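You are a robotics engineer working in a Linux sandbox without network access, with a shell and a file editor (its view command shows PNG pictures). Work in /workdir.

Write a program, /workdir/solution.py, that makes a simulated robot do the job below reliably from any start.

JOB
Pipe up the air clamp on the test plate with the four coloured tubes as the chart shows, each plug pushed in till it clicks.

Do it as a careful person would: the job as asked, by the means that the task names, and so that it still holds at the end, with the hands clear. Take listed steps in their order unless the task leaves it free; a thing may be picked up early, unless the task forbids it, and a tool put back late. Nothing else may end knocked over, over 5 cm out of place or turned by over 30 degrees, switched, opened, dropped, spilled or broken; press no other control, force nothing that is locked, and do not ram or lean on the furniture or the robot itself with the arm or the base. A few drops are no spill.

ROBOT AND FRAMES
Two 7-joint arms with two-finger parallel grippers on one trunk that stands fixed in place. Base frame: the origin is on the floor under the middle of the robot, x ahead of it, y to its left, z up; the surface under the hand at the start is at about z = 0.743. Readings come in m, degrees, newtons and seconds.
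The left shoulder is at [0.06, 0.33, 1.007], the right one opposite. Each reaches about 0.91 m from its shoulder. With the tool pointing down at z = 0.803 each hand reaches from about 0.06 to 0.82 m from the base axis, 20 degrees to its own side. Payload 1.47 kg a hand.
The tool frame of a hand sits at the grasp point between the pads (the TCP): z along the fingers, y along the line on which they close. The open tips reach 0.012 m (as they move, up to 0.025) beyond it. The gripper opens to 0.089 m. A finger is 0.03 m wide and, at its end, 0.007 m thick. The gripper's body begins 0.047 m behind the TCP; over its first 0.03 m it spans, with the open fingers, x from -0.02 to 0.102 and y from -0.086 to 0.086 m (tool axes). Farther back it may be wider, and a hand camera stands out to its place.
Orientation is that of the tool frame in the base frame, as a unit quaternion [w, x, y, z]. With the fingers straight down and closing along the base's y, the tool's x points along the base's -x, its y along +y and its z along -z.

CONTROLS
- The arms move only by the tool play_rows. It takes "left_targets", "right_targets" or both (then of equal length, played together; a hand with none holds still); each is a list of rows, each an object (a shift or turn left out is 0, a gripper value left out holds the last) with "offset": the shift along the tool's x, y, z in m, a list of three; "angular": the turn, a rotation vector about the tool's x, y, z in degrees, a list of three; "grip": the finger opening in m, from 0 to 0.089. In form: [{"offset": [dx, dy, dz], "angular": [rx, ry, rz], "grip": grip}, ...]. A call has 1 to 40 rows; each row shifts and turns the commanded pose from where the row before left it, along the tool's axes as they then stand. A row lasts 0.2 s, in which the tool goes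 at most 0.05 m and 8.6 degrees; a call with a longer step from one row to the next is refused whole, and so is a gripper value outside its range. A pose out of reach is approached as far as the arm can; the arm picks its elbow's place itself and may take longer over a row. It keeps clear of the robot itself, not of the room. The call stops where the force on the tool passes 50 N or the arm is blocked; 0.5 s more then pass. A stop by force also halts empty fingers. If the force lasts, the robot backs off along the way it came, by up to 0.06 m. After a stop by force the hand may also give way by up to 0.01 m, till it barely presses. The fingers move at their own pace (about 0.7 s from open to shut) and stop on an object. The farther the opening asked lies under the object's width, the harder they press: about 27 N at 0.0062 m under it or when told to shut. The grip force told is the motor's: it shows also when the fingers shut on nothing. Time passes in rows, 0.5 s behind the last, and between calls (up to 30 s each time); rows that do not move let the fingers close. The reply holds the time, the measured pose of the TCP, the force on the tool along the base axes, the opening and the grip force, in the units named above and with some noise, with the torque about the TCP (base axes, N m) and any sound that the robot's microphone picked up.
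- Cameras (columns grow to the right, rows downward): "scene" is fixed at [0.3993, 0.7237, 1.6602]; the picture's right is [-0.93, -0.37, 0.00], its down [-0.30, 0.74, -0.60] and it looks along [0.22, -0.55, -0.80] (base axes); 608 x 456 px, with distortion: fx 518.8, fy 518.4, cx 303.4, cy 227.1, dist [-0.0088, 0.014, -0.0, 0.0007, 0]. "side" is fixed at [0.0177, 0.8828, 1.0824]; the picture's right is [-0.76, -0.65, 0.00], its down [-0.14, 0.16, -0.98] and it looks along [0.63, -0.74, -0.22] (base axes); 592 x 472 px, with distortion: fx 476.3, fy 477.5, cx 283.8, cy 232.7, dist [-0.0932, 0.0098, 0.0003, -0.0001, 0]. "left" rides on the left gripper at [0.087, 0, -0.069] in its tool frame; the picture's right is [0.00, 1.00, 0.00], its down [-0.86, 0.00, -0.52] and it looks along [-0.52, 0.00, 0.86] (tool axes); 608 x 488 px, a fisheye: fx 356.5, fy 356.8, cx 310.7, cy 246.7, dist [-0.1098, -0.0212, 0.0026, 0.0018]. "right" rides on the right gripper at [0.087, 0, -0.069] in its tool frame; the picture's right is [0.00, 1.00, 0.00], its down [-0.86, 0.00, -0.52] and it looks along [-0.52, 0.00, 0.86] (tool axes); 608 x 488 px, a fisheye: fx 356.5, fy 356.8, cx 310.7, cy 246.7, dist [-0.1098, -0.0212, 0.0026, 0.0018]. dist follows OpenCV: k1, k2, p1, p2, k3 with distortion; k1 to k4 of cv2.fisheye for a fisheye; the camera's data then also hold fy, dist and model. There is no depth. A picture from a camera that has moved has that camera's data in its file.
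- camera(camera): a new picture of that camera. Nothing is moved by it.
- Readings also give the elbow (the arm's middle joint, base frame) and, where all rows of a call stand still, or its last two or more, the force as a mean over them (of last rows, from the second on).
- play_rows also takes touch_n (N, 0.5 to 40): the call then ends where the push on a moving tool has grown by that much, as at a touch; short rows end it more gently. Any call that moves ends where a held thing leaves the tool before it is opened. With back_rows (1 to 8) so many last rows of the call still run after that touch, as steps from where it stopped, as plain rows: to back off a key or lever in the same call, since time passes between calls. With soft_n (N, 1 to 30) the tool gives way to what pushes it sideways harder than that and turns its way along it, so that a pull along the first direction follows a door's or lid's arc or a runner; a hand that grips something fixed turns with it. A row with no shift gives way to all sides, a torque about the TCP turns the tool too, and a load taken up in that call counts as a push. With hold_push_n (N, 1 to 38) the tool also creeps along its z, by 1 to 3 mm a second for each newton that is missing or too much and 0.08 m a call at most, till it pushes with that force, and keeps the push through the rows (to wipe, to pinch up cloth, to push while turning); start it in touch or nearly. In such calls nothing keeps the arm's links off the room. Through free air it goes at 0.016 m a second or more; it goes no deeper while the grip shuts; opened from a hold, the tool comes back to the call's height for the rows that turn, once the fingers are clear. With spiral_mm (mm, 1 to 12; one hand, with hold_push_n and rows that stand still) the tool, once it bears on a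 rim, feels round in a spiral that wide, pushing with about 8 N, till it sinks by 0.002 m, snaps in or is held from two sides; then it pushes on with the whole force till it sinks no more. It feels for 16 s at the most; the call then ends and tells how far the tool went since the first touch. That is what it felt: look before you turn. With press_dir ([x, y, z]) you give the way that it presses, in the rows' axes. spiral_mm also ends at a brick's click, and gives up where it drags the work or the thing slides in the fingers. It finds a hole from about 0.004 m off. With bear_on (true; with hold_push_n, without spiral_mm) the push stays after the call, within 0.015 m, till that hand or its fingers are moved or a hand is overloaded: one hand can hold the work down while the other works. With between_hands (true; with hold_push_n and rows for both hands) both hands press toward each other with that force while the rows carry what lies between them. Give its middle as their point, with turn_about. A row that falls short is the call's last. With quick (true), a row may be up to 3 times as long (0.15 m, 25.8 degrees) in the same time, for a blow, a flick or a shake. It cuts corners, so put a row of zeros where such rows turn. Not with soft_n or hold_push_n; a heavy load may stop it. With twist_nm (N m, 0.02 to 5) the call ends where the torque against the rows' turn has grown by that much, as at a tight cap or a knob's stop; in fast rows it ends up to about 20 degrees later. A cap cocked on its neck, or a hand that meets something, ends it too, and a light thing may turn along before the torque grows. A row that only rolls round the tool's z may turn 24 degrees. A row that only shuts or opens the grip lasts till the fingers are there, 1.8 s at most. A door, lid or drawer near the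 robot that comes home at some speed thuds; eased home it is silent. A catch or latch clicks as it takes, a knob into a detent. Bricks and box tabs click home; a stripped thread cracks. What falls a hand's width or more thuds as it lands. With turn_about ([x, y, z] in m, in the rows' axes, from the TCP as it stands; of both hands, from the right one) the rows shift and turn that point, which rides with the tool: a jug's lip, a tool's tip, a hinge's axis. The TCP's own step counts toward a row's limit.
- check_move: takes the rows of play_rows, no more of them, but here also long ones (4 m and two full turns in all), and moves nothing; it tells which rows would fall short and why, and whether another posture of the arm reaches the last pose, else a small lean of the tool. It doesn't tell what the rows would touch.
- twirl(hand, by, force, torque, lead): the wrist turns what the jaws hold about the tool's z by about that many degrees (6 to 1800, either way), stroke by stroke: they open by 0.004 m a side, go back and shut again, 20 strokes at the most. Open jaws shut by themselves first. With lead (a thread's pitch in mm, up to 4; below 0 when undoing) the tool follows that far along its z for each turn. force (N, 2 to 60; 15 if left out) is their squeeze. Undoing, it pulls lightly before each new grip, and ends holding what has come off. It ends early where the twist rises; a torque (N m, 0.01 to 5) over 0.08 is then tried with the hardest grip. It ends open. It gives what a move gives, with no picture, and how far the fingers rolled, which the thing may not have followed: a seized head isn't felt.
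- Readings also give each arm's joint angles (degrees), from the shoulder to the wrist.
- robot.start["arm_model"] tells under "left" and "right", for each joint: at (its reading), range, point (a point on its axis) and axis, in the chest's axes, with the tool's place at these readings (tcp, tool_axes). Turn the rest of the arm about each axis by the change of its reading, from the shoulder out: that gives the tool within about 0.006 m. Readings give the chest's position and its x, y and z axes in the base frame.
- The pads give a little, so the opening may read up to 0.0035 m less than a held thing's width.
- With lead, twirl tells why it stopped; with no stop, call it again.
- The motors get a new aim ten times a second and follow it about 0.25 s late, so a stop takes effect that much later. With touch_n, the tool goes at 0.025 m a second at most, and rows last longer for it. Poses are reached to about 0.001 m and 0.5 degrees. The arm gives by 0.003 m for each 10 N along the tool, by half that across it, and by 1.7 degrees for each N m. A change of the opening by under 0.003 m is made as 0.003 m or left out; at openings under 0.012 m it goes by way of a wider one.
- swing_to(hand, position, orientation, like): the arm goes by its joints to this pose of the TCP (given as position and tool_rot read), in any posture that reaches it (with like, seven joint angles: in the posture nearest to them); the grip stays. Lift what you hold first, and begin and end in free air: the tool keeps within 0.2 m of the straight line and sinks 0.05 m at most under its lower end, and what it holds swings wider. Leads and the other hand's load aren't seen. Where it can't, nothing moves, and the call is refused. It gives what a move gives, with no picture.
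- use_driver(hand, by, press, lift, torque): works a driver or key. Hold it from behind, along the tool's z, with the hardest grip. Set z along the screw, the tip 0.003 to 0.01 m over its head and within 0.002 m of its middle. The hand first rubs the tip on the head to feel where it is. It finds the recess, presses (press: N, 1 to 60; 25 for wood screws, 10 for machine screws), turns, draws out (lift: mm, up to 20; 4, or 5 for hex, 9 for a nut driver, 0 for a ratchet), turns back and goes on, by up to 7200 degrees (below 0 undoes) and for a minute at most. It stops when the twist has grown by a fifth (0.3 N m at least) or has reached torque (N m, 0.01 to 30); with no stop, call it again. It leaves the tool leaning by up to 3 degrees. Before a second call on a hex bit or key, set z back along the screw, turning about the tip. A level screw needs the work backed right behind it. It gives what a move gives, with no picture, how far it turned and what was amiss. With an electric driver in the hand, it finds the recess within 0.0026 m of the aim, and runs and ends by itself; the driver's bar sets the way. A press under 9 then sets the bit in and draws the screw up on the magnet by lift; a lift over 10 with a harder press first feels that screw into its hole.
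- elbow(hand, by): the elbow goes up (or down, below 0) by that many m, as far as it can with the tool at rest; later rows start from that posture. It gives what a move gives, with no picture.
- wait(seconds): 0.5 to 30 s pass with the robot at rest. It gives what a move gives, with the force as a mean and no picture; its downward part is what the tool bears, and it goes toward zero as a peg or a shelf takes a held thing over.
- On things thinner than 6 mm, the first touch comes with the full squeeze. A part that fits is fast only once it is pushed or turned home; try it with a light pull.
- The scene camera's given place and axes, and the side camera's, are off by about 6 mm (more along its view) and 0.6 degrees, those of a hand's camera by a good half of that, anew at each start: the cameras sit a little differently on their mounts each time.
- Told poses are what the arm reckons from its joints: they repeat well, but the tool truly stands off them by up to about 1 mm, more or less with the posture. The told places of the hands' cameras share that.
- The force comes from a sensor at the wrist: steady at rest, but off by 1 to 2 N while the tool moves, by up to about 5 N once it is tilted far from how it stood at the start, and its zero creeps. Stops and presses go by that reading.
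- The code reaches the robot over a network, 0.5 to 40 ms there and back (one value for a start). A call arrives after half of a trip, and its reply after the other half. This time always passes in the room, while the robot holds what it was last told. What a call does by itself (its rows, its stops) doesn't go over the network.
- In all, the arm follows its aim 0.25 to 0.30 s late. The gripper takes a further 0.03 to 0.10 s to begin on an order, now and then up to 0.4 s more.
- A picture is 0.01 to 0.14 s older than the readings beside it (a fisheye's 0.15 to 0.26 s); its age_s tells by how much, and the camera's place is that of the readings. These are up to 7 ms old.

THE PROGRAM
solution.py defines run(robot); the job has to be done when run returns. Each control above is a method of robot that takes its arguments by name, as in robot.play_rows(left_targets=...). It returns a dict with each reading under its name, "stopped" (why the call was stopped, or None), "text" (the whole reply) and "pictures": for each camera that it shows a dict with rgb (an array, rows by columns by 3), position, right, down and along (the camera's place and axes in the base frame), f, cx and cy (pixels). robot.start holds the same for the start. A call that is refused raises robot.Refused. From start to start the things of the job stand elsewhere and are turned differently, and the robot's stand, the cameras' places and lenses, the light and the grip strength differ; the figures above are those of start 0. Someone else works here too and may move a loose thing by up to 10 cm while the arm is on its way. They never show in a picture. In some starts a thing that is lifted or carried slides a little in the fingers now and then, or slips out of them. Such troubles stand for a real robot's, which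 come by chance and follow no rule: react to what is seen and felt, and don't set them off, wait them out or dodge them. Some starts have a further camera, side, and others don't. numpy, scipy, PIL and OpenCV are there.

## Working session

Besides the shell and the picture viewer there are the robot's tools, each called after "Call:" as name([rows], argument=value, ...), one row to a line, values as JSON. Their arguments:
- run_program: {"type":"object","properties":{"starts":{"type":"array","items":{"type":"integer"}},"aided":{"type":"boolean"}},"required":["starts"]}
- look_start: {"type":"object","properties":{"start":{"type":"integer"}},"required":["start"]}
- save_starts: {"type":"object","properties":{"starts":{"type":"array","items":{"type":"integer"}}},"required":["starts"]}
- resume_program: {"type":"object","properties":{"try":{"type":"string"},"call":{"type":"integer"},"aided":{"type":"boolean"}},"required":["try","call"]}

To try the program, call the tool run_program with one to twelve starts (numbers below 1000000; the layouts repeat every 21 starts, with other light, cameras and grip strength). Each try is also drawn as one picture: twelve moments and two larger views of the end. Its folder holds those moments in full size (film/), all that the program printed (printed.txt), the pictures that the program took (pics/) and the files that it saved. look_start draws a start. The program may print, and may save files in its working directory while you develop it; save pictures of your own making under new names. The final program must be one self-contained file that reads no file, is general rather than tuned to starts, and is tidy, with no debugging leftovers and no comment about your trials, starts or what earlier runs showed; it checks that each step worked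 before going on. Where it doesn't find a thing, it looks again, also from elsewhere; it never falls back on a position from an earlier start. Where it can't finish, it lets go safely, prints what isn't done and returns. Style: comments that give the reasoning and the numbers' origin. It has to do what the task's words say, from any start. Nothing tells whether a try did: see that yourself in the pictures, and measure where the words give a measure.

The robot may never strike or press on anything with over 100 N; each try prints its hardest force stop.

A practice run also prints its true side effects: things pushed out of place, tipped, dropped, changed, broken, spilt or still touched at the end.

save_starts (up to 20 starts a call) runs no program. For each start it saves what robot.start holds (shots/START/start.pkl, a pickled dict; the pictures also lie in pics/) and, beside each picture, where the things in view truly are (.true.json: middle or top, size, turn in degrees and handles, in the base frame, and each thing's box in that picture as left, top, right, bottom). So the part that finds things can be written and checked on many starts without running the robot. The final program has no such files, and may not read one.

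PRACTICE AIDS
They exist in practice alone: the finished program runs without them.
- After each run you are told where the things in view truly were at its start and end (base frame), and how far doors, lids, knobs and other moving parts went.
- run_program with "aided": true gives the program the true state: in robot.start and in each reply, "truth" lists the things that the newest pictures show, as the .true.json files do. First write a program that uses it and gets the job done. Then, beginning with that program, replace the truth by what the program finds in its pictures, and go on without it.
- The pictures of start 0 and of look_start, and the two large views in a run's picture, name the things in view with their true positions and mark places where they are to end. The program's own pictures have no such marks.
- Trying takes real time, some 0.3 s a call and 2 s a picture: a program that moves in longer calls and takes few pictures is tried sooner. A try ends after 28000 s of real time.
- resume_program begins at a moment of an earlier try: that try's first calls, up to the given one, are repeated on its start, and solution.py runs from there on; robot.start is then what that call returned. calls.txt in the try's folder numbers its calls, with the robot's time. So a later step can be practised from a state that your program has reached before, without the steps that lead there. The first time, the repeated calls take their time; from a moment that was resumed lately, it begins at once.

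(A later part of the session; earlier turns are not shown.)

View /workdir/view/z2.png

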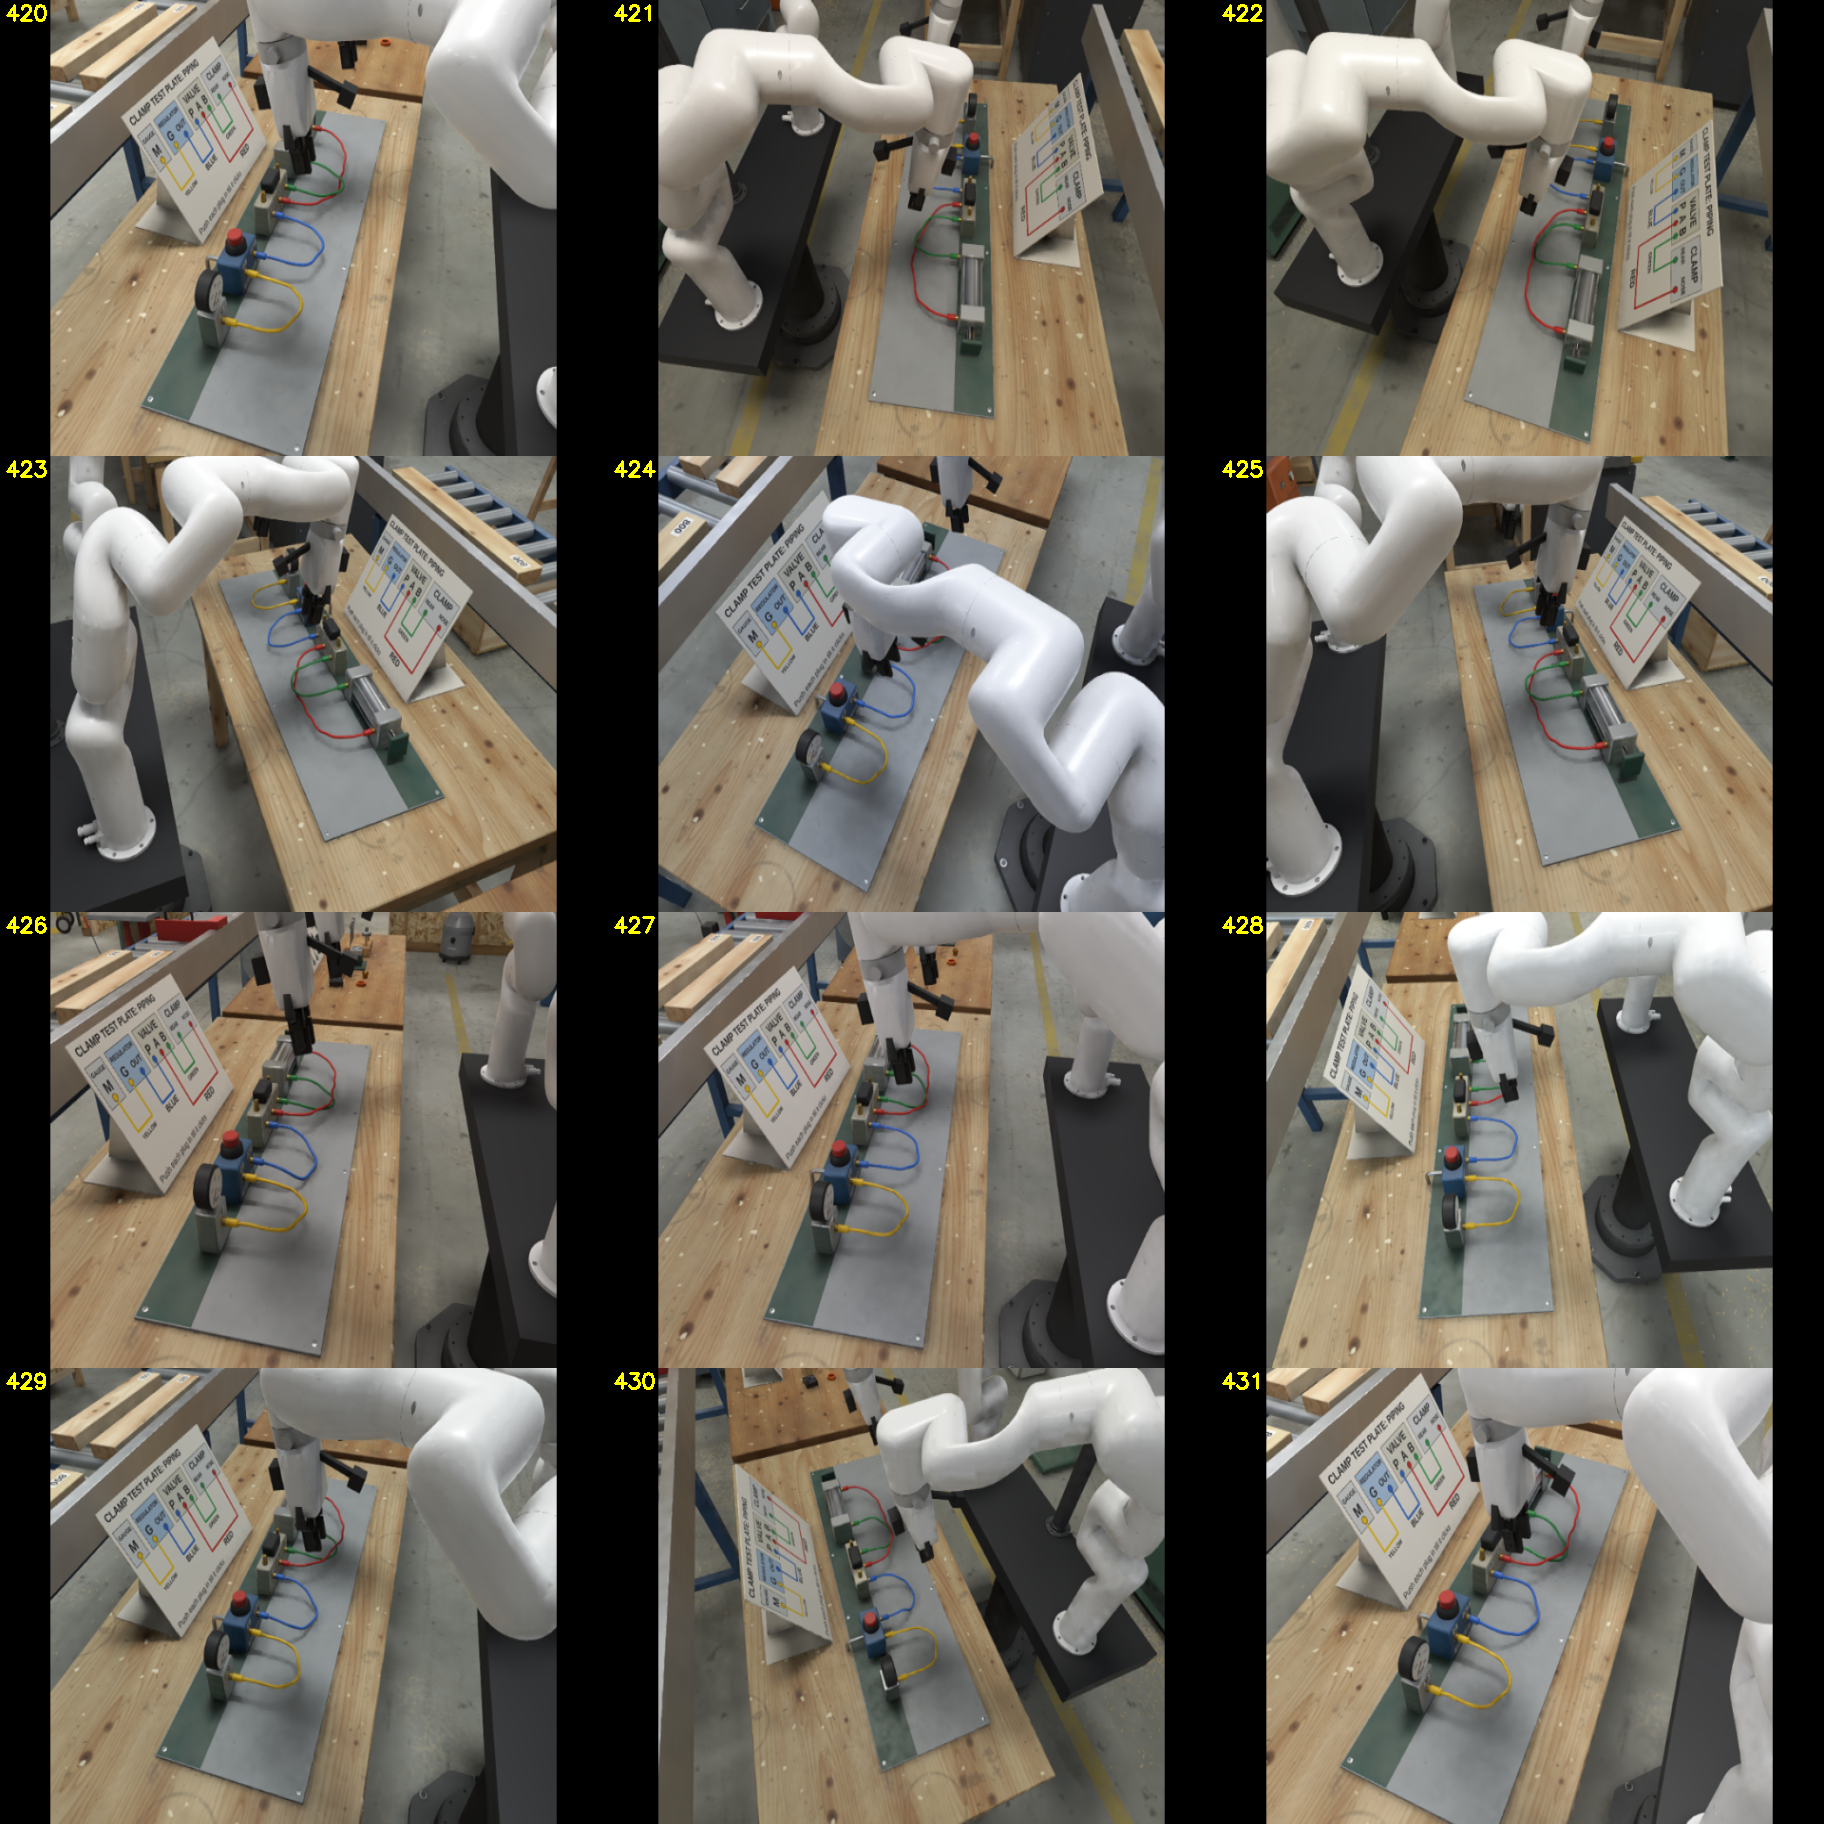

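```bash
cd /workdir; cat dev/charts.py; ls; ls runs | tail -15
```

```text
import glob, json, cv2, numpy as np, sys
pre = sys.argv[1]
ims=[]
for d in sorted(glob.glob(f'/workdir/runs/{pre}_start*')):
    fs = sorted(glob.glob(d+'/pics/*_right.png'))
    im = cv2.imread(fs[1])[::-1,::-1]
    im = np.ascontiguousarray(im[0:330])
    cv2.putText(im, d[-3:], (5,20), 0, 0.7, (0,255,255), 2)
    ims.append(im)
while len(ims)%3: ims.append(np.zeros_like(ims[0]))
m = np.vstack([np.hstack(ims[i:i+3]) for i in range(0,len(ims),3)])
cv2.imwrite('/workdir/view/z.png', m); print(m.shape)
ims=[]
for d in sorted(glob.glob(f'/workdir/runs/{pre}_start*')):
    fs = sorted(glob.glob(d+'/film/*.png'))
    im = cv2.imread(fs[-1]); im = cv2.resize(im,(608,456))
    cv2.putText(im, d[-3:], (5,20), 0, 0.7, (0,255,255), 2)
    ims.append(im)
while len(ims)%3: ims.append(np.zeros_like(ims[0]))
m = np.vstack([np.hstack(ims[i:i+3]) for i in range(0,len(ims),3)])
cv2.imwrite('/workdir/view/z2.png', m); print(m.shape)
__pycache__
dev
pics
runs
shots
solution.py
src
src_bak_031
src_bak_032
start0
view
041_start349
041_start352
041_start712345
042_start420
042_start421
042_start422
042_start423
042_start424
042_start425
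042_start426
042_start427
042_start428
042_start429
042_start430
042_start431
```

Call:
run_program(starts=[432,433,434,435,436,437,438,439,440,455,457,460])

```text
start 432: the program ran to its end; ended at 569 s after 352 calls; force stops 0; side effects: none; picture: runs/043_start432/film.png
truly, at the start (base frame, m): yellow air tube middle [0.534, -0.298, 0.75]; yellow plug middle [0.523, -0.142, 0.752], turned 1.0 degrees; yellow plug middle [0.522, -0.455, 0.752], turned 179.0 degrees; blue air tube middle [0.623, 0.06, 0.75]; blue plug middle [0.627, 0.222, 0.752], turned -5.0 degrees; blue plug middle [0.596, -0.1, 0.752], turned 173.0 degrees; red air tube middle [0.578, -0.154, 0.75]; red plug middle [0.587, 0.079, 0.752], turned -7.0 degrees; red plug middle [0.581, -0.386, 0.752], turned -171.0 degrees; green air tube middle [0.543, 0.102, 0.75]; green plug middle [0.572, 0.257, 0.752], turned -14.0 degrees; green plug middle [0.493, -0.047, 0.752], turned 165.0 degrees
truly, at the end (base frame, m): yellow air tube middle [0.572, 0.238, 0.777]; yellow plug middle [0.652, 0.175, 0.79], turned 92.0 degrees; yellow plug middle [0.652, 0.29, 0.79], turned 85.0 degrees; blue air tube middle [0.568, 0.063, 0.782]; blue plug middle [0.652, 0.125, 0.79], turned 95.0 degrees; blue plug middle [0.652, 0.0, 0.79], turned 86.0 degrees; red air tube middle [0.563, -0.207, 0.768]; red plug middle [0.652, -0.05, 0.79], turned -84.0 degrees; red plug middle [0.652, -0.369, 0.79], turned 103.0 degrees; green air tube middle [0.574, -0.161, 0.773]; green plug middle [0.652, -0.1, 0.79], turned -2.0 degrees; green plug middle [0.652, -0.211, 0.79], turned 89.0 degrees
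the chart shows yellow from M to G, blue from OUT to P, red from A to NOSE, green from B to REAR
left hand: blue tube at [ 0.602 -0.046  0.749] to a better place
left hand: blue tube at [0.582 0.056 0.749] to a better place
right hand: yellow tube at [ 0.546 -0.273  0.749] to a better place
right hand: red plug at [ 0.582 -0.383  0.753] to NOSE
left hand: red plug at [ 0.379 -0.034  0.747] to A
left hand: green plug at [0.573 0.255 0.753] to B
right hand: green plug at [0.377 0.014 0.747] to REAR
left hand: yellow plug at [0.513 0.162 0.753] to G
left hand: yellow plug at [0.343 0.161 0.747] to M
left hand: blue plug at [0.485 0.365 0.753] to OUT
right hand: blue plug at [0.33  0.074 0.747] to P
done: all eight plugs clicked in

start 433: the program ran to its end; ended at 630 s after 349 calls; force stops 0; side effects: none; picture: runs/043_start433/film.png
truly, at the start (base frame, m): yellow air tube middle [0.557, -0.22, 0.75]; yellow plug middle [0.497, -0.075, 0.752], turned 19.0 degrees; yellow plug middle [0.595, -0.373, 0.752], turned -163.0 degrees; blue air tube middle [0.526, 0.164, 0.75]; blue plug middle [0.519, 0.326, 0.752], turned -1.0 degrees; blue plug middle [0.51, 0.003, 0.752], turned 177.0 degrees; red air tube middle [0.627, -0.227, 0.75]; red plug middle [0.588, 0.002, 0.752], turned 9.0 degrees; red plug middle [0.643, -0.458, 0.752], turned -178.0 degrees; green air tube middle [0.611, 0.227, 0.75]; green plug middle [0.574, 0.379, 0.752], turned 10.0 degrees; green plug middle [0.626, 0.07, 0.752], turned -171.0 degrees
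truly, at the end (base frame, m): yellow air tube middle [0.569, 0.231, 0.784]; yellow plug middle [0.652, 0.175, 0.79], turned -76.0 degrees; yellow plug middle [0.651, 0.29, 0.79], turned 82.0 degrees; blue air tube middle [0.569, 0.058, 0.779]; blue plug middle [0.652, 0.125, 0.79], turned -80.0 degrees; blue plug middle [0.652, 0.0, 0.79], turned 83.0 degrees; red air tube middle [0.56, -0.208, 0.769]; red plug middle [0.651, -0.368, 0.79], turned -60.0 degrees; red plug middle [0.652, -0.05, 0.79], turned 94.0 degrees; green air tube middle [0.575, -0.164, 0.773]; green plug middle [0.652, -0.1, 0.789], turned 13.0 degrees; green plug middle [0.652, -0.212, 0.79], turned 95.0 degrees
the chart shows yellow from M to G, blue from OUT to P, red from A to NOSE, green from B to REAR
left hand: yellow plug at [ 0.496 -0.075  0.752] to G
left hand: yellow plug at [0.34  0.167 0.746] to M
right hand: red tube at [ 0.624 -0.166  0.748] to a better place
right hand: red plug at [0.565 0.002 0.752] to NOSE
left hand: red plug at [ 0.405 -0.038  0.746] to A
left hand: green plug at [0.572 0.378 0.752] to B
right hand: green plug at [ 0.368 -0.006  0.746] to REAR
left hand: blue plug at [0.517 0.325 0.752] to OUT
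right hand: blue plug at [0.342 0.037 0.746] to P
pressing B again
done: all eight plugs clicked in

start 434: the program ran to its end; ended at 698 s after 414 calls; force stops 0; side effects: none; picture: runs/043_start434/film.png
truly, at the start (base frame, m): yellow air tube middle [0.631, -0.166, 0.753]; yellow plug middle [0.656, -0.01, 0.752], turned -15.0 degrees; yellow plug middle [0.588, -0.318, 0.753], turned 169.0 degrees; blue air tube middle [0.577, 0.219, 0.75]; blue plug middle [0.577, 0.381, 0.752], turned -3.0 degrees; blue plug middle [0.554, 0.058, 0.752], turned 175.0 degrees; red air tube middle [0.651, -0.179, 0.75]; red plug middle [0.59, 0.044, 0.752], turned 20.0 degrees; red plug middle [0.674, -0.409, 0.752], turned 86.0 degrees; green air tube middle [0.676, 0.29, 0.75]; green plug middle [0.709, 0.443, 0.752], turned -15.0 degrees; green plug middle [0.622, 0.142, 0.752], turned 163.0 degrees
truly, at the end (base frame, m): yellow air tube middle [0.623, 0.288, 0.776]; yellow plug middle [0.702, 0.225, 0.79], turned 92.0 degrees; yellow plug middle [0.702, 0.34, 0.79], turned 89.0 degrees; blue air tube middle [0.621, 0.118, 0.775]; blue plug middle [0.702, 0.05, 0.789], turned 101.0 degrees; blue plug middle [0.702, 0.175, 0.79], turned 82.0 degrees; red air tube middle [0.61, -0.16, 0.771]; red plug middle [0.702, -0.319, 0.79], turned -82.0 degrees; red plug middle [0.701, 0.0, 0.789], turned 101.0 degrees; green air tube middle [0.619, -0.105, 0.786]; green plug middle [0.702, -0.161, 0.79], turned -88.0 degrees; green plug middle [0.702, -0.05, 0.79], turned -91.0 degrees
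the chart shows yellow from M to G, blue from OUT to P, red from A to NOSE, green from B to REAR
right hand: yellow tube at [ 0.637 -0.179  0.748] to a better place
left hand: green tube at [0.643 0.202 0.748] to a better place
left hand: green tube at [0.643 0.275 0.748] to a better place
right hand: red plug at [0.59  0.043 0.752] to NOSE
left hand: red plug at [ 0.408 -0.007  0.746] to A
left hand: green tube at [0.613 0.276 0.748] to a better place
right hand: green plug at [ 0.559 -0.019  0.752] to B
  that failed: the fingers came down on something beside the green plug at [ 0.558 -0.023  0.754]
left hand: green tube at [0.565 0.175 0.748] to a better place
right hand: green plug at [ 0.567 -0.305  0.752] to B
right hand: green plug at [ 0.391 -0.047  0.746] to REAR
left hand: blue plug at [0.554 0.094 0.752] to P
  that failed: a move was stopped: stopped in row 9 (left hand): the held thing left the tool; the commanded pose is now the measured one
left hand: blue plug at [0.579 0.173 0.752] to P
left hand: blue plug at [0.382 0.096 0.746] to OUT
left hand: yellow plug at [0.531 0.009 0.752] to G
left hand: yellow plug at [0.393 0.223 0.746] to M
pressing A again
done: all eight plugs clicked in

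start 435: the program ran to its end; ended at 526 s after 306 calls; force stops 0; side effects: none; picture: runs/043_start435/film.png
truly, at the start (base frame, m): yellow air tube middle [0.519, -0.38, 0.75]; yellow plug middle [0.488, -0.226, 0.752], turned 8.0 degrees; yellow plug middle [0.527, -0.537, 0.752], turned -174.0 degrees; blue air tube middle [0.544, -0.009, 0.75]; blue plug middle [0.525, 0.152, 0.752], turned 3.0 degrees; blue plug middle [0.539, -0.171, 0.752], turned -179.0 degrees; red air tube middle [0.642, -0.389, 0.75]; red plug middle [0.634, -0.156, 0.752], turned -3.0 degrees; red plug middle [0.649, -0.622, 0.752], turned -178.0 degrees; green air tube middle [0.593, 0.128, 0.75]; green plug middle [0.594, 0.285, 0.752], turned -4.0 degrees; green plug middle [0.57, -0.027, 0.752], turned 175.0 degrees
truly, at the end (base frame, m): yellow air tube middle [0.573, 0.135, 0.773]; yellow plug middle [0.652, 0.19, 0.79], turned 91.0 degrees; yellow plug middle [0.652, 0.075, 0.79], turned -108.0 degrees; blue air tube middle [0.573, -0.033, 0.772]; blue plug middle [0.652, 0.025, 0.79], turned 152.0 degrees; blue plug middle [0.652, -0.1, 0.79], turned -117.0 degrees; red air tube middle [0.567, -0.311, 0.767]; red plug middle [0.652, -0.15, 0.79], turned -81.0 degrees; red plug middle [0.652, -0.469, 0.79], turned -128.0 degrees; green air tube middle [0.572, -0.259, 0.775]; green plug middle [0.652, -0.311, 0.79], turned 91.0 degrees; green plug middle [0.652, -0.2, 0.79], turned 90.0 degrees; piping chart middle [0.916, -0.069, 0.873], turned -92.0 degrees
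the chart shows yellow from M to G, blue from OUT to P, red from A to NOSE, green from B to REAR
left hand: green tube at [0.606 0.137 0.749] to a better place
right hand: blue plug at [ 0.539 -0.17   0.753] to P
left hand: blue plug at [ 0.332 -0.04   0.747] to OUT
right hand: yellow plug at [ 0.527 -0.538  0.753] to G
left hand: yellow plug at [0.342 0.085 0.747] to M
right hand: red plug at [ 0.648 -0.622  0.753] to NOSE
right hand: red plug at [ 0.38  -0.137  0.747] to A
right hand: green plug at [ 0.458 -0.139  0.753] to B
right hand: green plug at [ 0.364 -0.115  0.747] to REAR
done: all eight plugs clicked in

start 436: the program ran to its end; ended at 523 s after 330 calls; force stops 0; side effects: none; picture: runs/043_start436/film.png
truly, at the start (base frame, m): yellow air tube middle [0.517, -0.146, 0.75]; yellow plug middle [0.43, -0.015, 0.746], turned 28.0 degrees; yellow plug middle [0.587, -0.287, 0.753], turned -113.0 degrees; blue air tube middle [0.601, 0.123, 0.75]; blue plug middle [0.537, 0.272, 0.752], turned 20.0 degrees; blue plug middle [0.643, -0.034, 0.752], turned -161.0 degrees; red air tube middle [0.55, -0.201, 0.75]; red plug middle [0.515, 0.027, 0.752], turned 17.0 degrees; red plug middle [0.54, -0.432, 0.752], turned 21.0 degrees; green air tube middle [0.693, 0.212, 0.75]; green plug middle [0.66, 0.365, 0.752], turned 10.0 degrees; green plug middle [0.7, 0.055, 0.752], turned -175.0 degrees
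truly, at the end (base frame, m): yellow air tube middle [0.619, 0.281, 0.783]; yellow plug middle [0.702, 0.225, 0.79], turned -81.0 degrees; yellow plug middle [0.702, 0.34, 0.79], turned -97.0 degrees; blue air tube middle [0.618, 0.111, 0.783]; blue plug middle [0.702, 0.05, 0.79], turned -84.0 degrees; blue plug middle [0.702, 0.175, 0.79], turned 84.0 degrees; red air tube middle [0.612, -0.16, 0.776]; red plug middle [0.702, 0.0, 0.79], turned -89.0 degrees; red plug middle [0.702, -0.319, 0.79], turned -105.0 degrees; green air tube middle [0.621, -0.107, 0.776]; green plug middle [0.702, -0.161, 0.79], turned 91.0 degrees; green plug middle [0.702, -0.05, 0.79], turned 86.0 degrees
the chart shows yellow from M to G, blue from OUT to P, red from A to NOSE, green from B to REAR
left hand: green tube at [0.684 0.277 0.749] to a better place
left hand: green tube at [0.63  0.203 0.749] to a better place
right hand: green plug at [ 0.604 -0.105  0.753] to B
right hand: green plug at [ 0.392 -0.069  0.747] to REAR
left hand: blue plug at [0.537 0.268 0.753] to P
left hand: blue plug at [0.381 0.07  0.747] to OUT
left hand: yellow plug at [ 0.431 -0.017  0.747] to G
left hand: yellow plug at [0.434 0.072 0.747] to M
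right hand: red plug at [ 0.541 -0.432  0.753] to NOSE
left hand: red plug at [0.453 0.033 0.747] to A
done: all eight plugs clicked in

start 437: the program ran to its end; ended at 685 s after 388 calls; force stops 0; side effects: none; picture: runs/043_start437/film.png
truly, at the start (base frame, m): yellow air tube middle [0.628, -0.204, 0.752]; yellow plug middle [0.653, -0.049, 0.759], turned -165.0 degrees; yellow plug middle [0.626, -0.361, 0.752], turned -6.0 degrees; blue air tube middle [0.618, 0.148, 0.75]; blue plug middle [0.645, 0.308, 0.752], turned -13.0 degrees; blue plug middle [0.575, -0.009, 0.752], turned 168.0 degrees; red air tube middle [0.683, -0.202, 0.75]; red plug middle [0.639, 0.025, 0.753], turned 21.0 degrees; red plug middle [0.698, -0.434, 0.752], turned -175.0 degrees; green air tube middle [0.657, 0.288, 0.756]; green plug middle [0.539, 0.391, 0.752], turned 51.0 degrees; green plug middle [0.792, 0.207, 0.752], turned -123.0 degrees
truly, at the end (base frame, m): yellow air tube middle [0.619, 0.234, 0.797]; yellow plug middle [0.702, 0.175, 0.79], turned -90.0 degrees; yellow plug middle [0.702, 0.29, 0.79], turned -90.0 degrees; blue air tube middle [0.617, 0.061, 0.782]; blue plug middle [0.702, 0.125, 0.79], turned 10.0 degrees; blue plug middle [0.702, 0.0, 0.79], turned -95.0 degrees; red air tube middle [0.61, -0.209, 0.776]; red plug middle [0.702, -0.369, 0.79], turned 90.0 degrees; red plug middle [0.702, -0.05, 0.79], turned -117.0 degrees; green air tube middle [0.622, -0.158, 0.776]; green plug middle [0.702, -0.211, 0.79], turned 92.0 degrees; green plug middle [0.702, -0.1, 0.79], turned 87.0 degrees; piping chart middle [0.93, 0.043, 0.873], turned -93.0 degrees
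the chart shows yellow from M to G, blue from OUT to P, red from A to NOSE, green from B to REAR
right hand: yellow tube at [ 0.615 -0.202  0.749] to a better place
right hand: red tube at [ 0.685 -0.156  0.749] to a better place
left hand: green tube at [0.608 0.323 0.749] to a better place
left hand: blue tube at [0.626 0.143 0.749] to a better place
left hand: blue plug at [0.556 0.25  0.752] to OUT
right hand: blue plug at [ 0.42  -0.023  0.746] to P
right hand: red tube at [ 0.635 -0.327  0.749] to a better place
right hand: yellow tube at [ 0.554 -0.218  0.749] to a better place
left hand: yellow plug at [0.608 0.251 0.752] to G
left hand: yellow plug at [0.394 0.158 0.746] to M
right hand: green plug at [ 0.539 -0.157  0.752] to B
right hand: green plug at [ 0.391 -0.12   0.746] to REAR
right hand: red plug at [ 0.608 -0.433  0.752] to A
right hand: red plug at [ 0.412 -0.364  0.746] to NOSE
done: all eight plugs clicked in

start 438: the program ran to its end; ended at 722 s after 377 calls; force stops 0; side effects: none; picture: runs/043_start438/film.png
truly, at the start (base frame, m): yellow air tube middle [0.611, -0.133, 0.75]; yellow plug middle [0.647, 0.019, 0.752], turned -16.0 degrees; yellow plug middle [0.553, -0.28, 0.752], turned 162.0 degrees; blue air tube middle [0.581, 0.234, 0.75]; blue plug middle [0.563, 0.395, 0.752], turned 3.0 degrees; blue plug middle [0.576, 0.071, 0.752], turned -179.0 degrees; red air tube middle [0.681, -0.107, 0.75]; red plug middle [0.682, 0.125, 0.752], turned -1.0 degrees; red plug middle [0.656, -0.338, 0.752], turned 172.0 degrees; green air tube middle [0.633, 0.29, 0.75]; green plug middle [0.608, 0.446, 0.752], turned 6.0 degrees; green plug middle [0.635, 0.133, 0.752], turned -176.0 degrees
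truly, at the end (base frame, m): yellow air tube middle [0.619, 0.332, 0.784]; yellow plug middle [0.701, 0.275, 0.79], turned -90.0 degrees; yellow plug middle [0.702, 0.39, 0.79], turned -101.0 degrees; blue air tube middle [0.618, 0.162, 0.782]; blue plug middle [0.702, 0.1, 0.79], turned -78.0 degrees; blue plug middle [0.702, 0.225, 0.79], turned 117.0 degrees; red air tube middle [0.612, -0.11, 0.778]; red plug middle [0.702, 0.05, 0.79], turned -89.0 degrees; red plug middle [0.702, -0.269, 0.79], turned -100.0 degrees; green air tube middle [0.621, -0.06, 0.775]; green plug middle [0.701, 0.0, 0.789], turned -54.0 degrees; green plug middle [0.702, -0.111, 0.79], turned 96.0 degrees; piping chart middle [0.933, -0.077, 0.873], turned -88.0 degrees
the chart shows yellow from M to G, blue from OUT to P, red from A to NOSE, green from B to REAR
right hand: yellow tube at [ 0.62  -0.144  0.749] to a better place
left hand: red tube at [ 0.689 -0.057  0.749] to a better place
left hand: yellow plug at [0.568 0.042 0.752] to G
left hand: yellow plug at [0.39  0.248 0.746] to M
left hand: blue plug at [0.562 0.394 0.752] to P
left hand: blue plug at [0.38  0.135 0.746] to OUT
right hand: red tube at [ 0.636 -0.295  0.749] to a better place
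left hand: green plug at [0.607 0.443 0.752] to B
right hand: green plug at [ 0.394 -0.039  0.746] to REAR
right hand: red plug at [ 0.58  -0.344  0.752] to NOSE
left hand: red plug at [0.451 0.081 0.746] to A
pressing B again
pressing M again
done: all eight plugs clicked in

start 439: the program ran to its end; ended at 572 s after 345 calls; force stops 0; side effects: none; picture: runs/043_start439/film.png
truly, at the start (base frame, m): yellow air tube middle [0.578, -0.193, 0.75]; yellow plug middle [0.583, -0.036, 0.752], turned -5.0 degrees; yellow plug middle [0.549, -0.348, 0.752], turned 173.0 degrees; blue air tube middle [0.549, 0.148, 0.75]; blue plug middle [0.529, 0.309, 0.752], turned 4.0 degrees; blue plug middle [0.545, -0.014, 0.752], turned -178.0 degrees; red air tube middle [0.617, -0.259, 0.75]; red plug middle [0.648, -0.029, 0.752], turned -9.0 degrees; red plug middle [0.564, -0.485, 0.752], turned 165.0 degrees; green air tube middle [0.616, 0.177, 0.75]; green plug middle [0.618, 0.334, 0.752], turned -4.0 degrees; green plug middle [0.592, 0.022, 0.752], turned 174.0 degrees; piping chart middle [0.951, -0.107, 0.873], turned -94.0 degrees
truly, at the end (base frame, m): yellow air tube middle [0.619, 0.182, 0.786]; yellow plug middle [0.702, 0.125, 0.79], turned -94.0 degrees; yellow plug middle [0.702, 0.24, 0.79], turned -88.0 degrees; blue air tube middle [0.619, 0.009, 0.779]; blue plug middle [0.702, 0.075, 0.79], turned -83.0 degrees; blue plug middle [0.702, -0.05, 0.79], turned 96.0 degrees; red air tube middle [0.61, -0.259, 0.775]; red plug middle [0.702, -0.419, 0.79], turned 90.0 degrees; red plug middle [0.702, -0.1, 0.79], turned -93.0 degrees; green air tube middle [0.619, -0.205, 0.782]; green plug middle [0.702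, -0.261, 0.79], turned -8.0 degrees; green plug middle [0.702, -0.15, 0.79], turned -97.0 degrees
the chart shows yellow from M to G, blue from OUT to P, red from A to NOSE, green from B to REAR
left hand: yellow plug at [ 0.583 -0.037  0.753] to G
left hand: yellow plug at [0.392 0.134 0.747] to M
right hand: green plug at [0.591 0.023 0.753] to B
  that failed: a pose was out of reach
left hand: green tube at [0.615 0.273 0.749] to a better place
right hand: green plug at [ 0.535 -0.308  0.753] to B
right hand: green plug at [ 0.393 -0.118  0.747] to REAR
left hand: blue plug at [0.529 0.307 0.753] to OUT
right hand: blue plug at [0.381 0.042 0.747] to P
right hand: red plug at [ 0.564 -0.486  0.753] to A
right hand: red tube at [ 0.381 -0.166  0.743] to a better place
right hand: red plug at [ 0.419 -0.421  0.747] to NOSE
done: all eight plugs clicked in

start 440: the program ran to its end; ended at 685 s after 383 calls; force stops 0; side effects: none; picture: runs/043_start440/film.png
truly, at the start (base frame, m): yellow air tube middle [0.639, -0.332, 0.752]; yellow plug middle [0.569, -0.193, 0.753], turned -117.0 degrees; yellow plug middle [0.672, -0.485, 0.752], turned 13.0 degrees; blue air tube middle [0.636, 0.019, 0.753]; blue plug middle [0.554, 0.157, 0.752], turned 29.0 degrees; blue plug middle [0.687, -0.135, 0.752], turned -159.0 degrees; red air tube middle [0.607, -0.313, 0.75]; red plug middle [0.571, -0.083, 0.752], turned 9.0 degrees; red plug middle [0.619, -0.545, 0.752], turned 176.0 degrees; green air tube middle [0.629, 0.116, 0.75]; green plug middle [0.605, 0.269, 0.752], turned 11.0 degrees; green plug middle [0.605, -0.036, 0.752], turned 167.0 degrees
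truly, at the end (base frame, m): yellow air tube middle [0.622, 0.136, 0.778]; yellow plug middle [0.702, 0.075, 0.79], turned 92.0 degrees; yellow plug middle [0.702, 0.19, 0.79], turned 90.0 degrees; blue air tube middle [0.619, -0.04, 0.781]; blue plug middle [0.702, 0.025, 0.79], turned -95.0 degrees; blue plug middle [0.702, -0.1, 0.79], turned -88.0 degrees; red air tube middle [0.609, -0.309, 0.779]; red plug middle [0.702, -0.15, 0.79], turned -148.0 degrees; red plug middle [0.701, -0.469, 0.789], turned 75.0 degrees; green air tube middle [0.62, -0.255, 0.777]; green plug middle [0.701, -0.311, 0.789], turned -59.0 degrees; green plug middle [0.702, -0.2, 0.79], turned 111.0 degrees; piping chart middle [0.938, -0.152, 0.873], turned -87.0 degrees
the chart shows yellow from M to G, blue from OUT to P, red from A to NOSE, green from B to REAR
left hand: blue plug at [0.555 0.156 0.753] to OUT
right hand: blue plug at [ 0.381 -0.013  0.747] to P
right hand: yellow tube at [ 0.653 -0.327  0.749] to a better place
right hand: yellow tube at [ 0.578 -0.274  0.749] to a better place
right hand: green plug at [ 0.629 -0.041  0.753] to B
right hand: green plug at [ 0.413 -0.091  0.747] to REAR
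right hand: red plug at [0.512 0.05  0.753] to A
right hand: red plug at [ 0.45  -0.469  0.747] to NOSE
pressing NOSE again
left hand: yellow plug at [ 0.496 -0.042  0.747] to a better place
left hand: yellow plug at [ 0.438 -0.05   0.747] to G
left hand: yellow plug at [0.392 0.098 0.747] to M
pressing REAR again
done: all eight plugs clicked in

start 455: the program ran to its end; ended at 663 s after 387 calls; force stops 0; side effects: none; picture: runs/043_start455/film.png
truly, at the start (base frame, m): yellow air tube middle [0.631, -0.166, 0.753]; yellow plug middle [0.656, -0.01, 0.752], turned -15.0 degrees; yellow plug middle [0.588, -0.318, 0.753], turned 169.0 degrees; blue air tube middle [0.577, 0.219, 0.75]; blue plug middle [0.577, 0.381, 0.752], turned -3.0 degrees; blue plug middle [0.554, 0.058, 0.752], turned 175.0 degrees; red air tube middle [0.651, -0.179, 0.75]; red plug middle [0.59, 0.044, 0.752], turned 20.0 degrees; red plug middle [0.674, -0.409, 0.752], turned 86.0 degrees; green air tube middle [0.676, 0.29, 0.75]; green plug middle [0.709, 0.443, 0.752], turned -15.0 degrees; green plug middle [0.622, 0.142, 0.752], turned 163.0 degrees
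truly, at the end (base frame, m): yellow air tube middle [0.619, 0.281, 0.783]; yellow plug middle [0.702, 0.225, 0.79], turned -78.0 degrees; yellow plug middle [0.702, 0.34, 0.79], turned 95.0 degrees; blue air tube middle [0.618, 0.112, 0.782]; blue plug middle [0.702, 0.05, 0.79], turned -28.0 degrees; blue plug middle [0.702, 0.175, 0.79], turned 91.0 degrees; red air tube middle [0.61, -0.16, 0.774]; red plug middle [0.702, -0.319, 0.79], turned 81.0 degrees; red plug middle [0.702, 0.0, 0.79], turned 91.0 degrees; green air tube middle [0.619, -0.106, 0.782]; green plug middle [0.702, -0.161, 0.79], turned 86.0 degrees; green plug middle [0.702, -0.05, 0.79], turned -64.0 degrees
the chart shows yellow from M to G, blue from OUT to P, red from A to NOSE, green from B to REAR
left hand: green tube at [0.645 0.203 0.749] to a better place
right hand: yellow tube at [ 0.635 -0.186  0.749] to a better place
left hand: green tube at [0.637 0.269 0.749] to a better place
left hand: green tube at [0.598 0.299 0.749] to a better place
left hand: yellow plug at [0.572 0.003 0.753] to G
left hand: yellow plug at [0.393 0.192 0.747] to M
right hand: green plug at [ 0.533 -0.305  0.752] to B
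right hand: green plug at [ 0.394 -0.056  0.747] to REAR
right hand: red plug at [0.59  0.044 0.753] to NOSE
left hand: red plug at [ 0.385 -0.021  0.747] to A
  that failed: the fingers came down on something beside the red plug at [ 0.382 -0.025  0.739]
right hand: red tube at [ 0.433 -0.103  0.743] to a better place
left hand: red plug at [0.436 0.001 0.747] to A
left hand: blue plug at [0.575 0.38  0.753] to P
left hand: blue plug at [0.382 0.092 0.747] to OUT
done: all eight plugs clicked in

start 457: the program ran to its end; ended at 601 s after 355 calls; force stops 0; side effects: none; picture: runs/043_start457/film.png
truly, at the start (base frame, m): yellow air tube middle [0.517, -0.146, 0.75]; yellow plug middle [0.43, -0.015, 0.746], turned 28.0 degrees; yellow plug middle [0.587, -0.287, 0.753], turned -113.0 degrees; blue air tube middle [0.601, 0.123, 0.75]; blue plug middle [0.537, 0.272, 0.752], turned 20.0 degrees; blue plug middle [0.643, -0.034, 0.752], turned -161.0 degrees; red air tube middle [0.55, -0.201, 0.75]; red plug middle [0.515, 0.027, 0.752], turned 17.0 degrees; red plug middle [0.54, -0.432, 0.752], turned 21.0 degrees; green air tube middle [0.693, 0.212, 0.75]; green plug middle [0.66, 0.365, 0.752], turned 10.0 degrees; green plug middle [0.7, 0.055, 0.752], turned -175.0 degrees
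truly, at the end (base frame, m): yellow air tube middle [0.624, 0.288, 0.775]; yellow plug middle [0.702, 0.225, 0.79], turned 99.0 degrees; yellow plug middle [0.702, 0.34, 0.79], turned 86.0 degrees; blue air tube middle [0.618, 0.112, 0.782]; blue plug middle [0.702, 0.05, 0.79], turned -81.0 degrees; blue plug middle [0.702, 0.175, 0.79], turned 100.0 degrees; red air tube middle [0.612, -0.159, 0.775]; red plug middle [0.702, 0.0, 0.79], turned -88.0 degrees; red plug middle [0.702, -0.319, 0.79], turned -106.0 degrees; green air tube middle [0.619, -0.106, 0.785]; green plug middle [0.702, -0.161, 0.79], turned -92.0 degrees; green plug middle [0.702, -0.05, 0.79], turned -93.0 degrees
the chart shows yellow from M to G, blue from OUT to P, red from A to NOSE, green from B to REAR
right hand: red plug at [ 0.541 -0.43   0.753] to NOSE
left hand: red plug at [0.419 0.007 0.747] to A
right hand: yellow tube at [ 0.546 -0.144  0.75 ] to a better place
left hand: green tube at [0.683 0.278 0.75 ] to a better place
left hand: green tube at [0.62  0.212 0.75 ] to a better place
right hand: green plug at [ 0.57  -0.009  0.753] to B
right hand: green plug at [ 0.393 -0.059  0.747] to REAR
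left hand: blue plug at [0.536 0.27  0.753] to P
left hand: blue plug at [0.382 0.081 0.747] to OUT
left hand: yellow plug at [0.498 0.104 0.747] to a better place
left hand: yellow plug at [0.443 0.085 0.747] to G
left hand: yellow plug at [0.393 0.22  0.747] to M
done: all eight plugs clicked in

start 460: the program ran to its end; ended at 594 s after 345 calls; force stops 0; side effects: none; picture: runs/043_start460/film.png
truly, at the start (base frame, m): yellow air tube middle [0.578, -0.193, 0.75]; yellow plug middle [0.583, -0.036, 0.752], turned -5.0 degrees; yellow plug middle [0.549, -0.348, 0.752], turned 173.0 degrees; blue air tube middle [0.549, 0.148, 0.75]; blue plug middle [0.529, 0.309, 0.752], turned 4.0 degrees; blue plug middle [0.545, -0.014, 0.752], turned -178.0 degrees; red air tube middle [0.617, -0.259, 0.75]; red plug middle [0.648, -0.029, 0.752], turned -9.0 degrees; red plug middle [0.564, -0.485, 0.752], turned 165.0 degrees; green air tube middle [0.616, 0.177, 0.75]; green plug middle [0.618, 0.334, 0.752], turned -4.0 degrees; green plug middle [0.592, 0.022, 0.752], turned 174.0 degrees
truly, at the end (base frame, m): yellow air tube middle [0.619, 0.182, 0.784]; yellow plug middle [0.702, 0.125, 0.79], turned -90.0 degrees; yellow plug middle [0.702, 0.24, 0.79], turned -105.0 degrees; blue air tube middle [0.618, 0.011, 0.781]; blue plug middle [0.702, 0.075, 0.79], turned -63.0 degrees; blue plug middle [0.702, -0.05, 0.79], turned 50.0 degrees; red air tube middle [0.61, -0.26, 0.774]; red plug middle [0.702, -0.419, 0.79], turned -90.0 degrees; red plug middle [0.702, -0.1, 0.79], turned 147.0 degrees; green air tube middle [0.619, -0.205, 0.783]; green plug middle [0.702, -0.261, 0.79], turned -68.0 degrees; green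 plug middle [0.702, -0.15, 0.79], turned -92.0 degrees
the chart shows yellow from M to G, blue from OUT to P, red from A to NOSE, green from B to REAR
left hand: yellow plug at [ 0.584 -0.039  0.753] to G
left hand: yellow plug at [0.392 0.136 0.747] to M
right hand: green plug at [0.592 0.023 0.753] to B
right hand: green plug at [ 0.397 -0.099  0.747] to REAR
left hand: blue plug at [0.529 0.308 0.753] to OUT
right hand: blue plug at [ 0.4   -0.032  0.747] to P
right hand: red plug at [ 0.564 -0.485  0.753] to A
right hand: red tube at [ 0.383 -0.177  0.743] to a better place
right hand: red plug at [ 0.447 -0.434  0.747] to NOSE
  that failed: a move was stopped: stopped in row 6 (right hand): the held thing left the tool; the commanded pose is now the measured one
right hand: red tube at [ 0.461 -0.327  0.743] to a better place
right hand: red plug at [0.4   0.219 0.747] to NOSE
done: all eight plugs clicked in
```

```bash
cd /workdir; python3 dev/charts.py 043; ls runs/043_start438; grep -n -i "click\|sound" runs/043_start438/calls.txt | cut -c1-260 | head -30
```

```text
(1320, 1824, 3)
(1824, 1824, 3)
calls.txt
film
film.png
pics
printed.txt
solution.py
```

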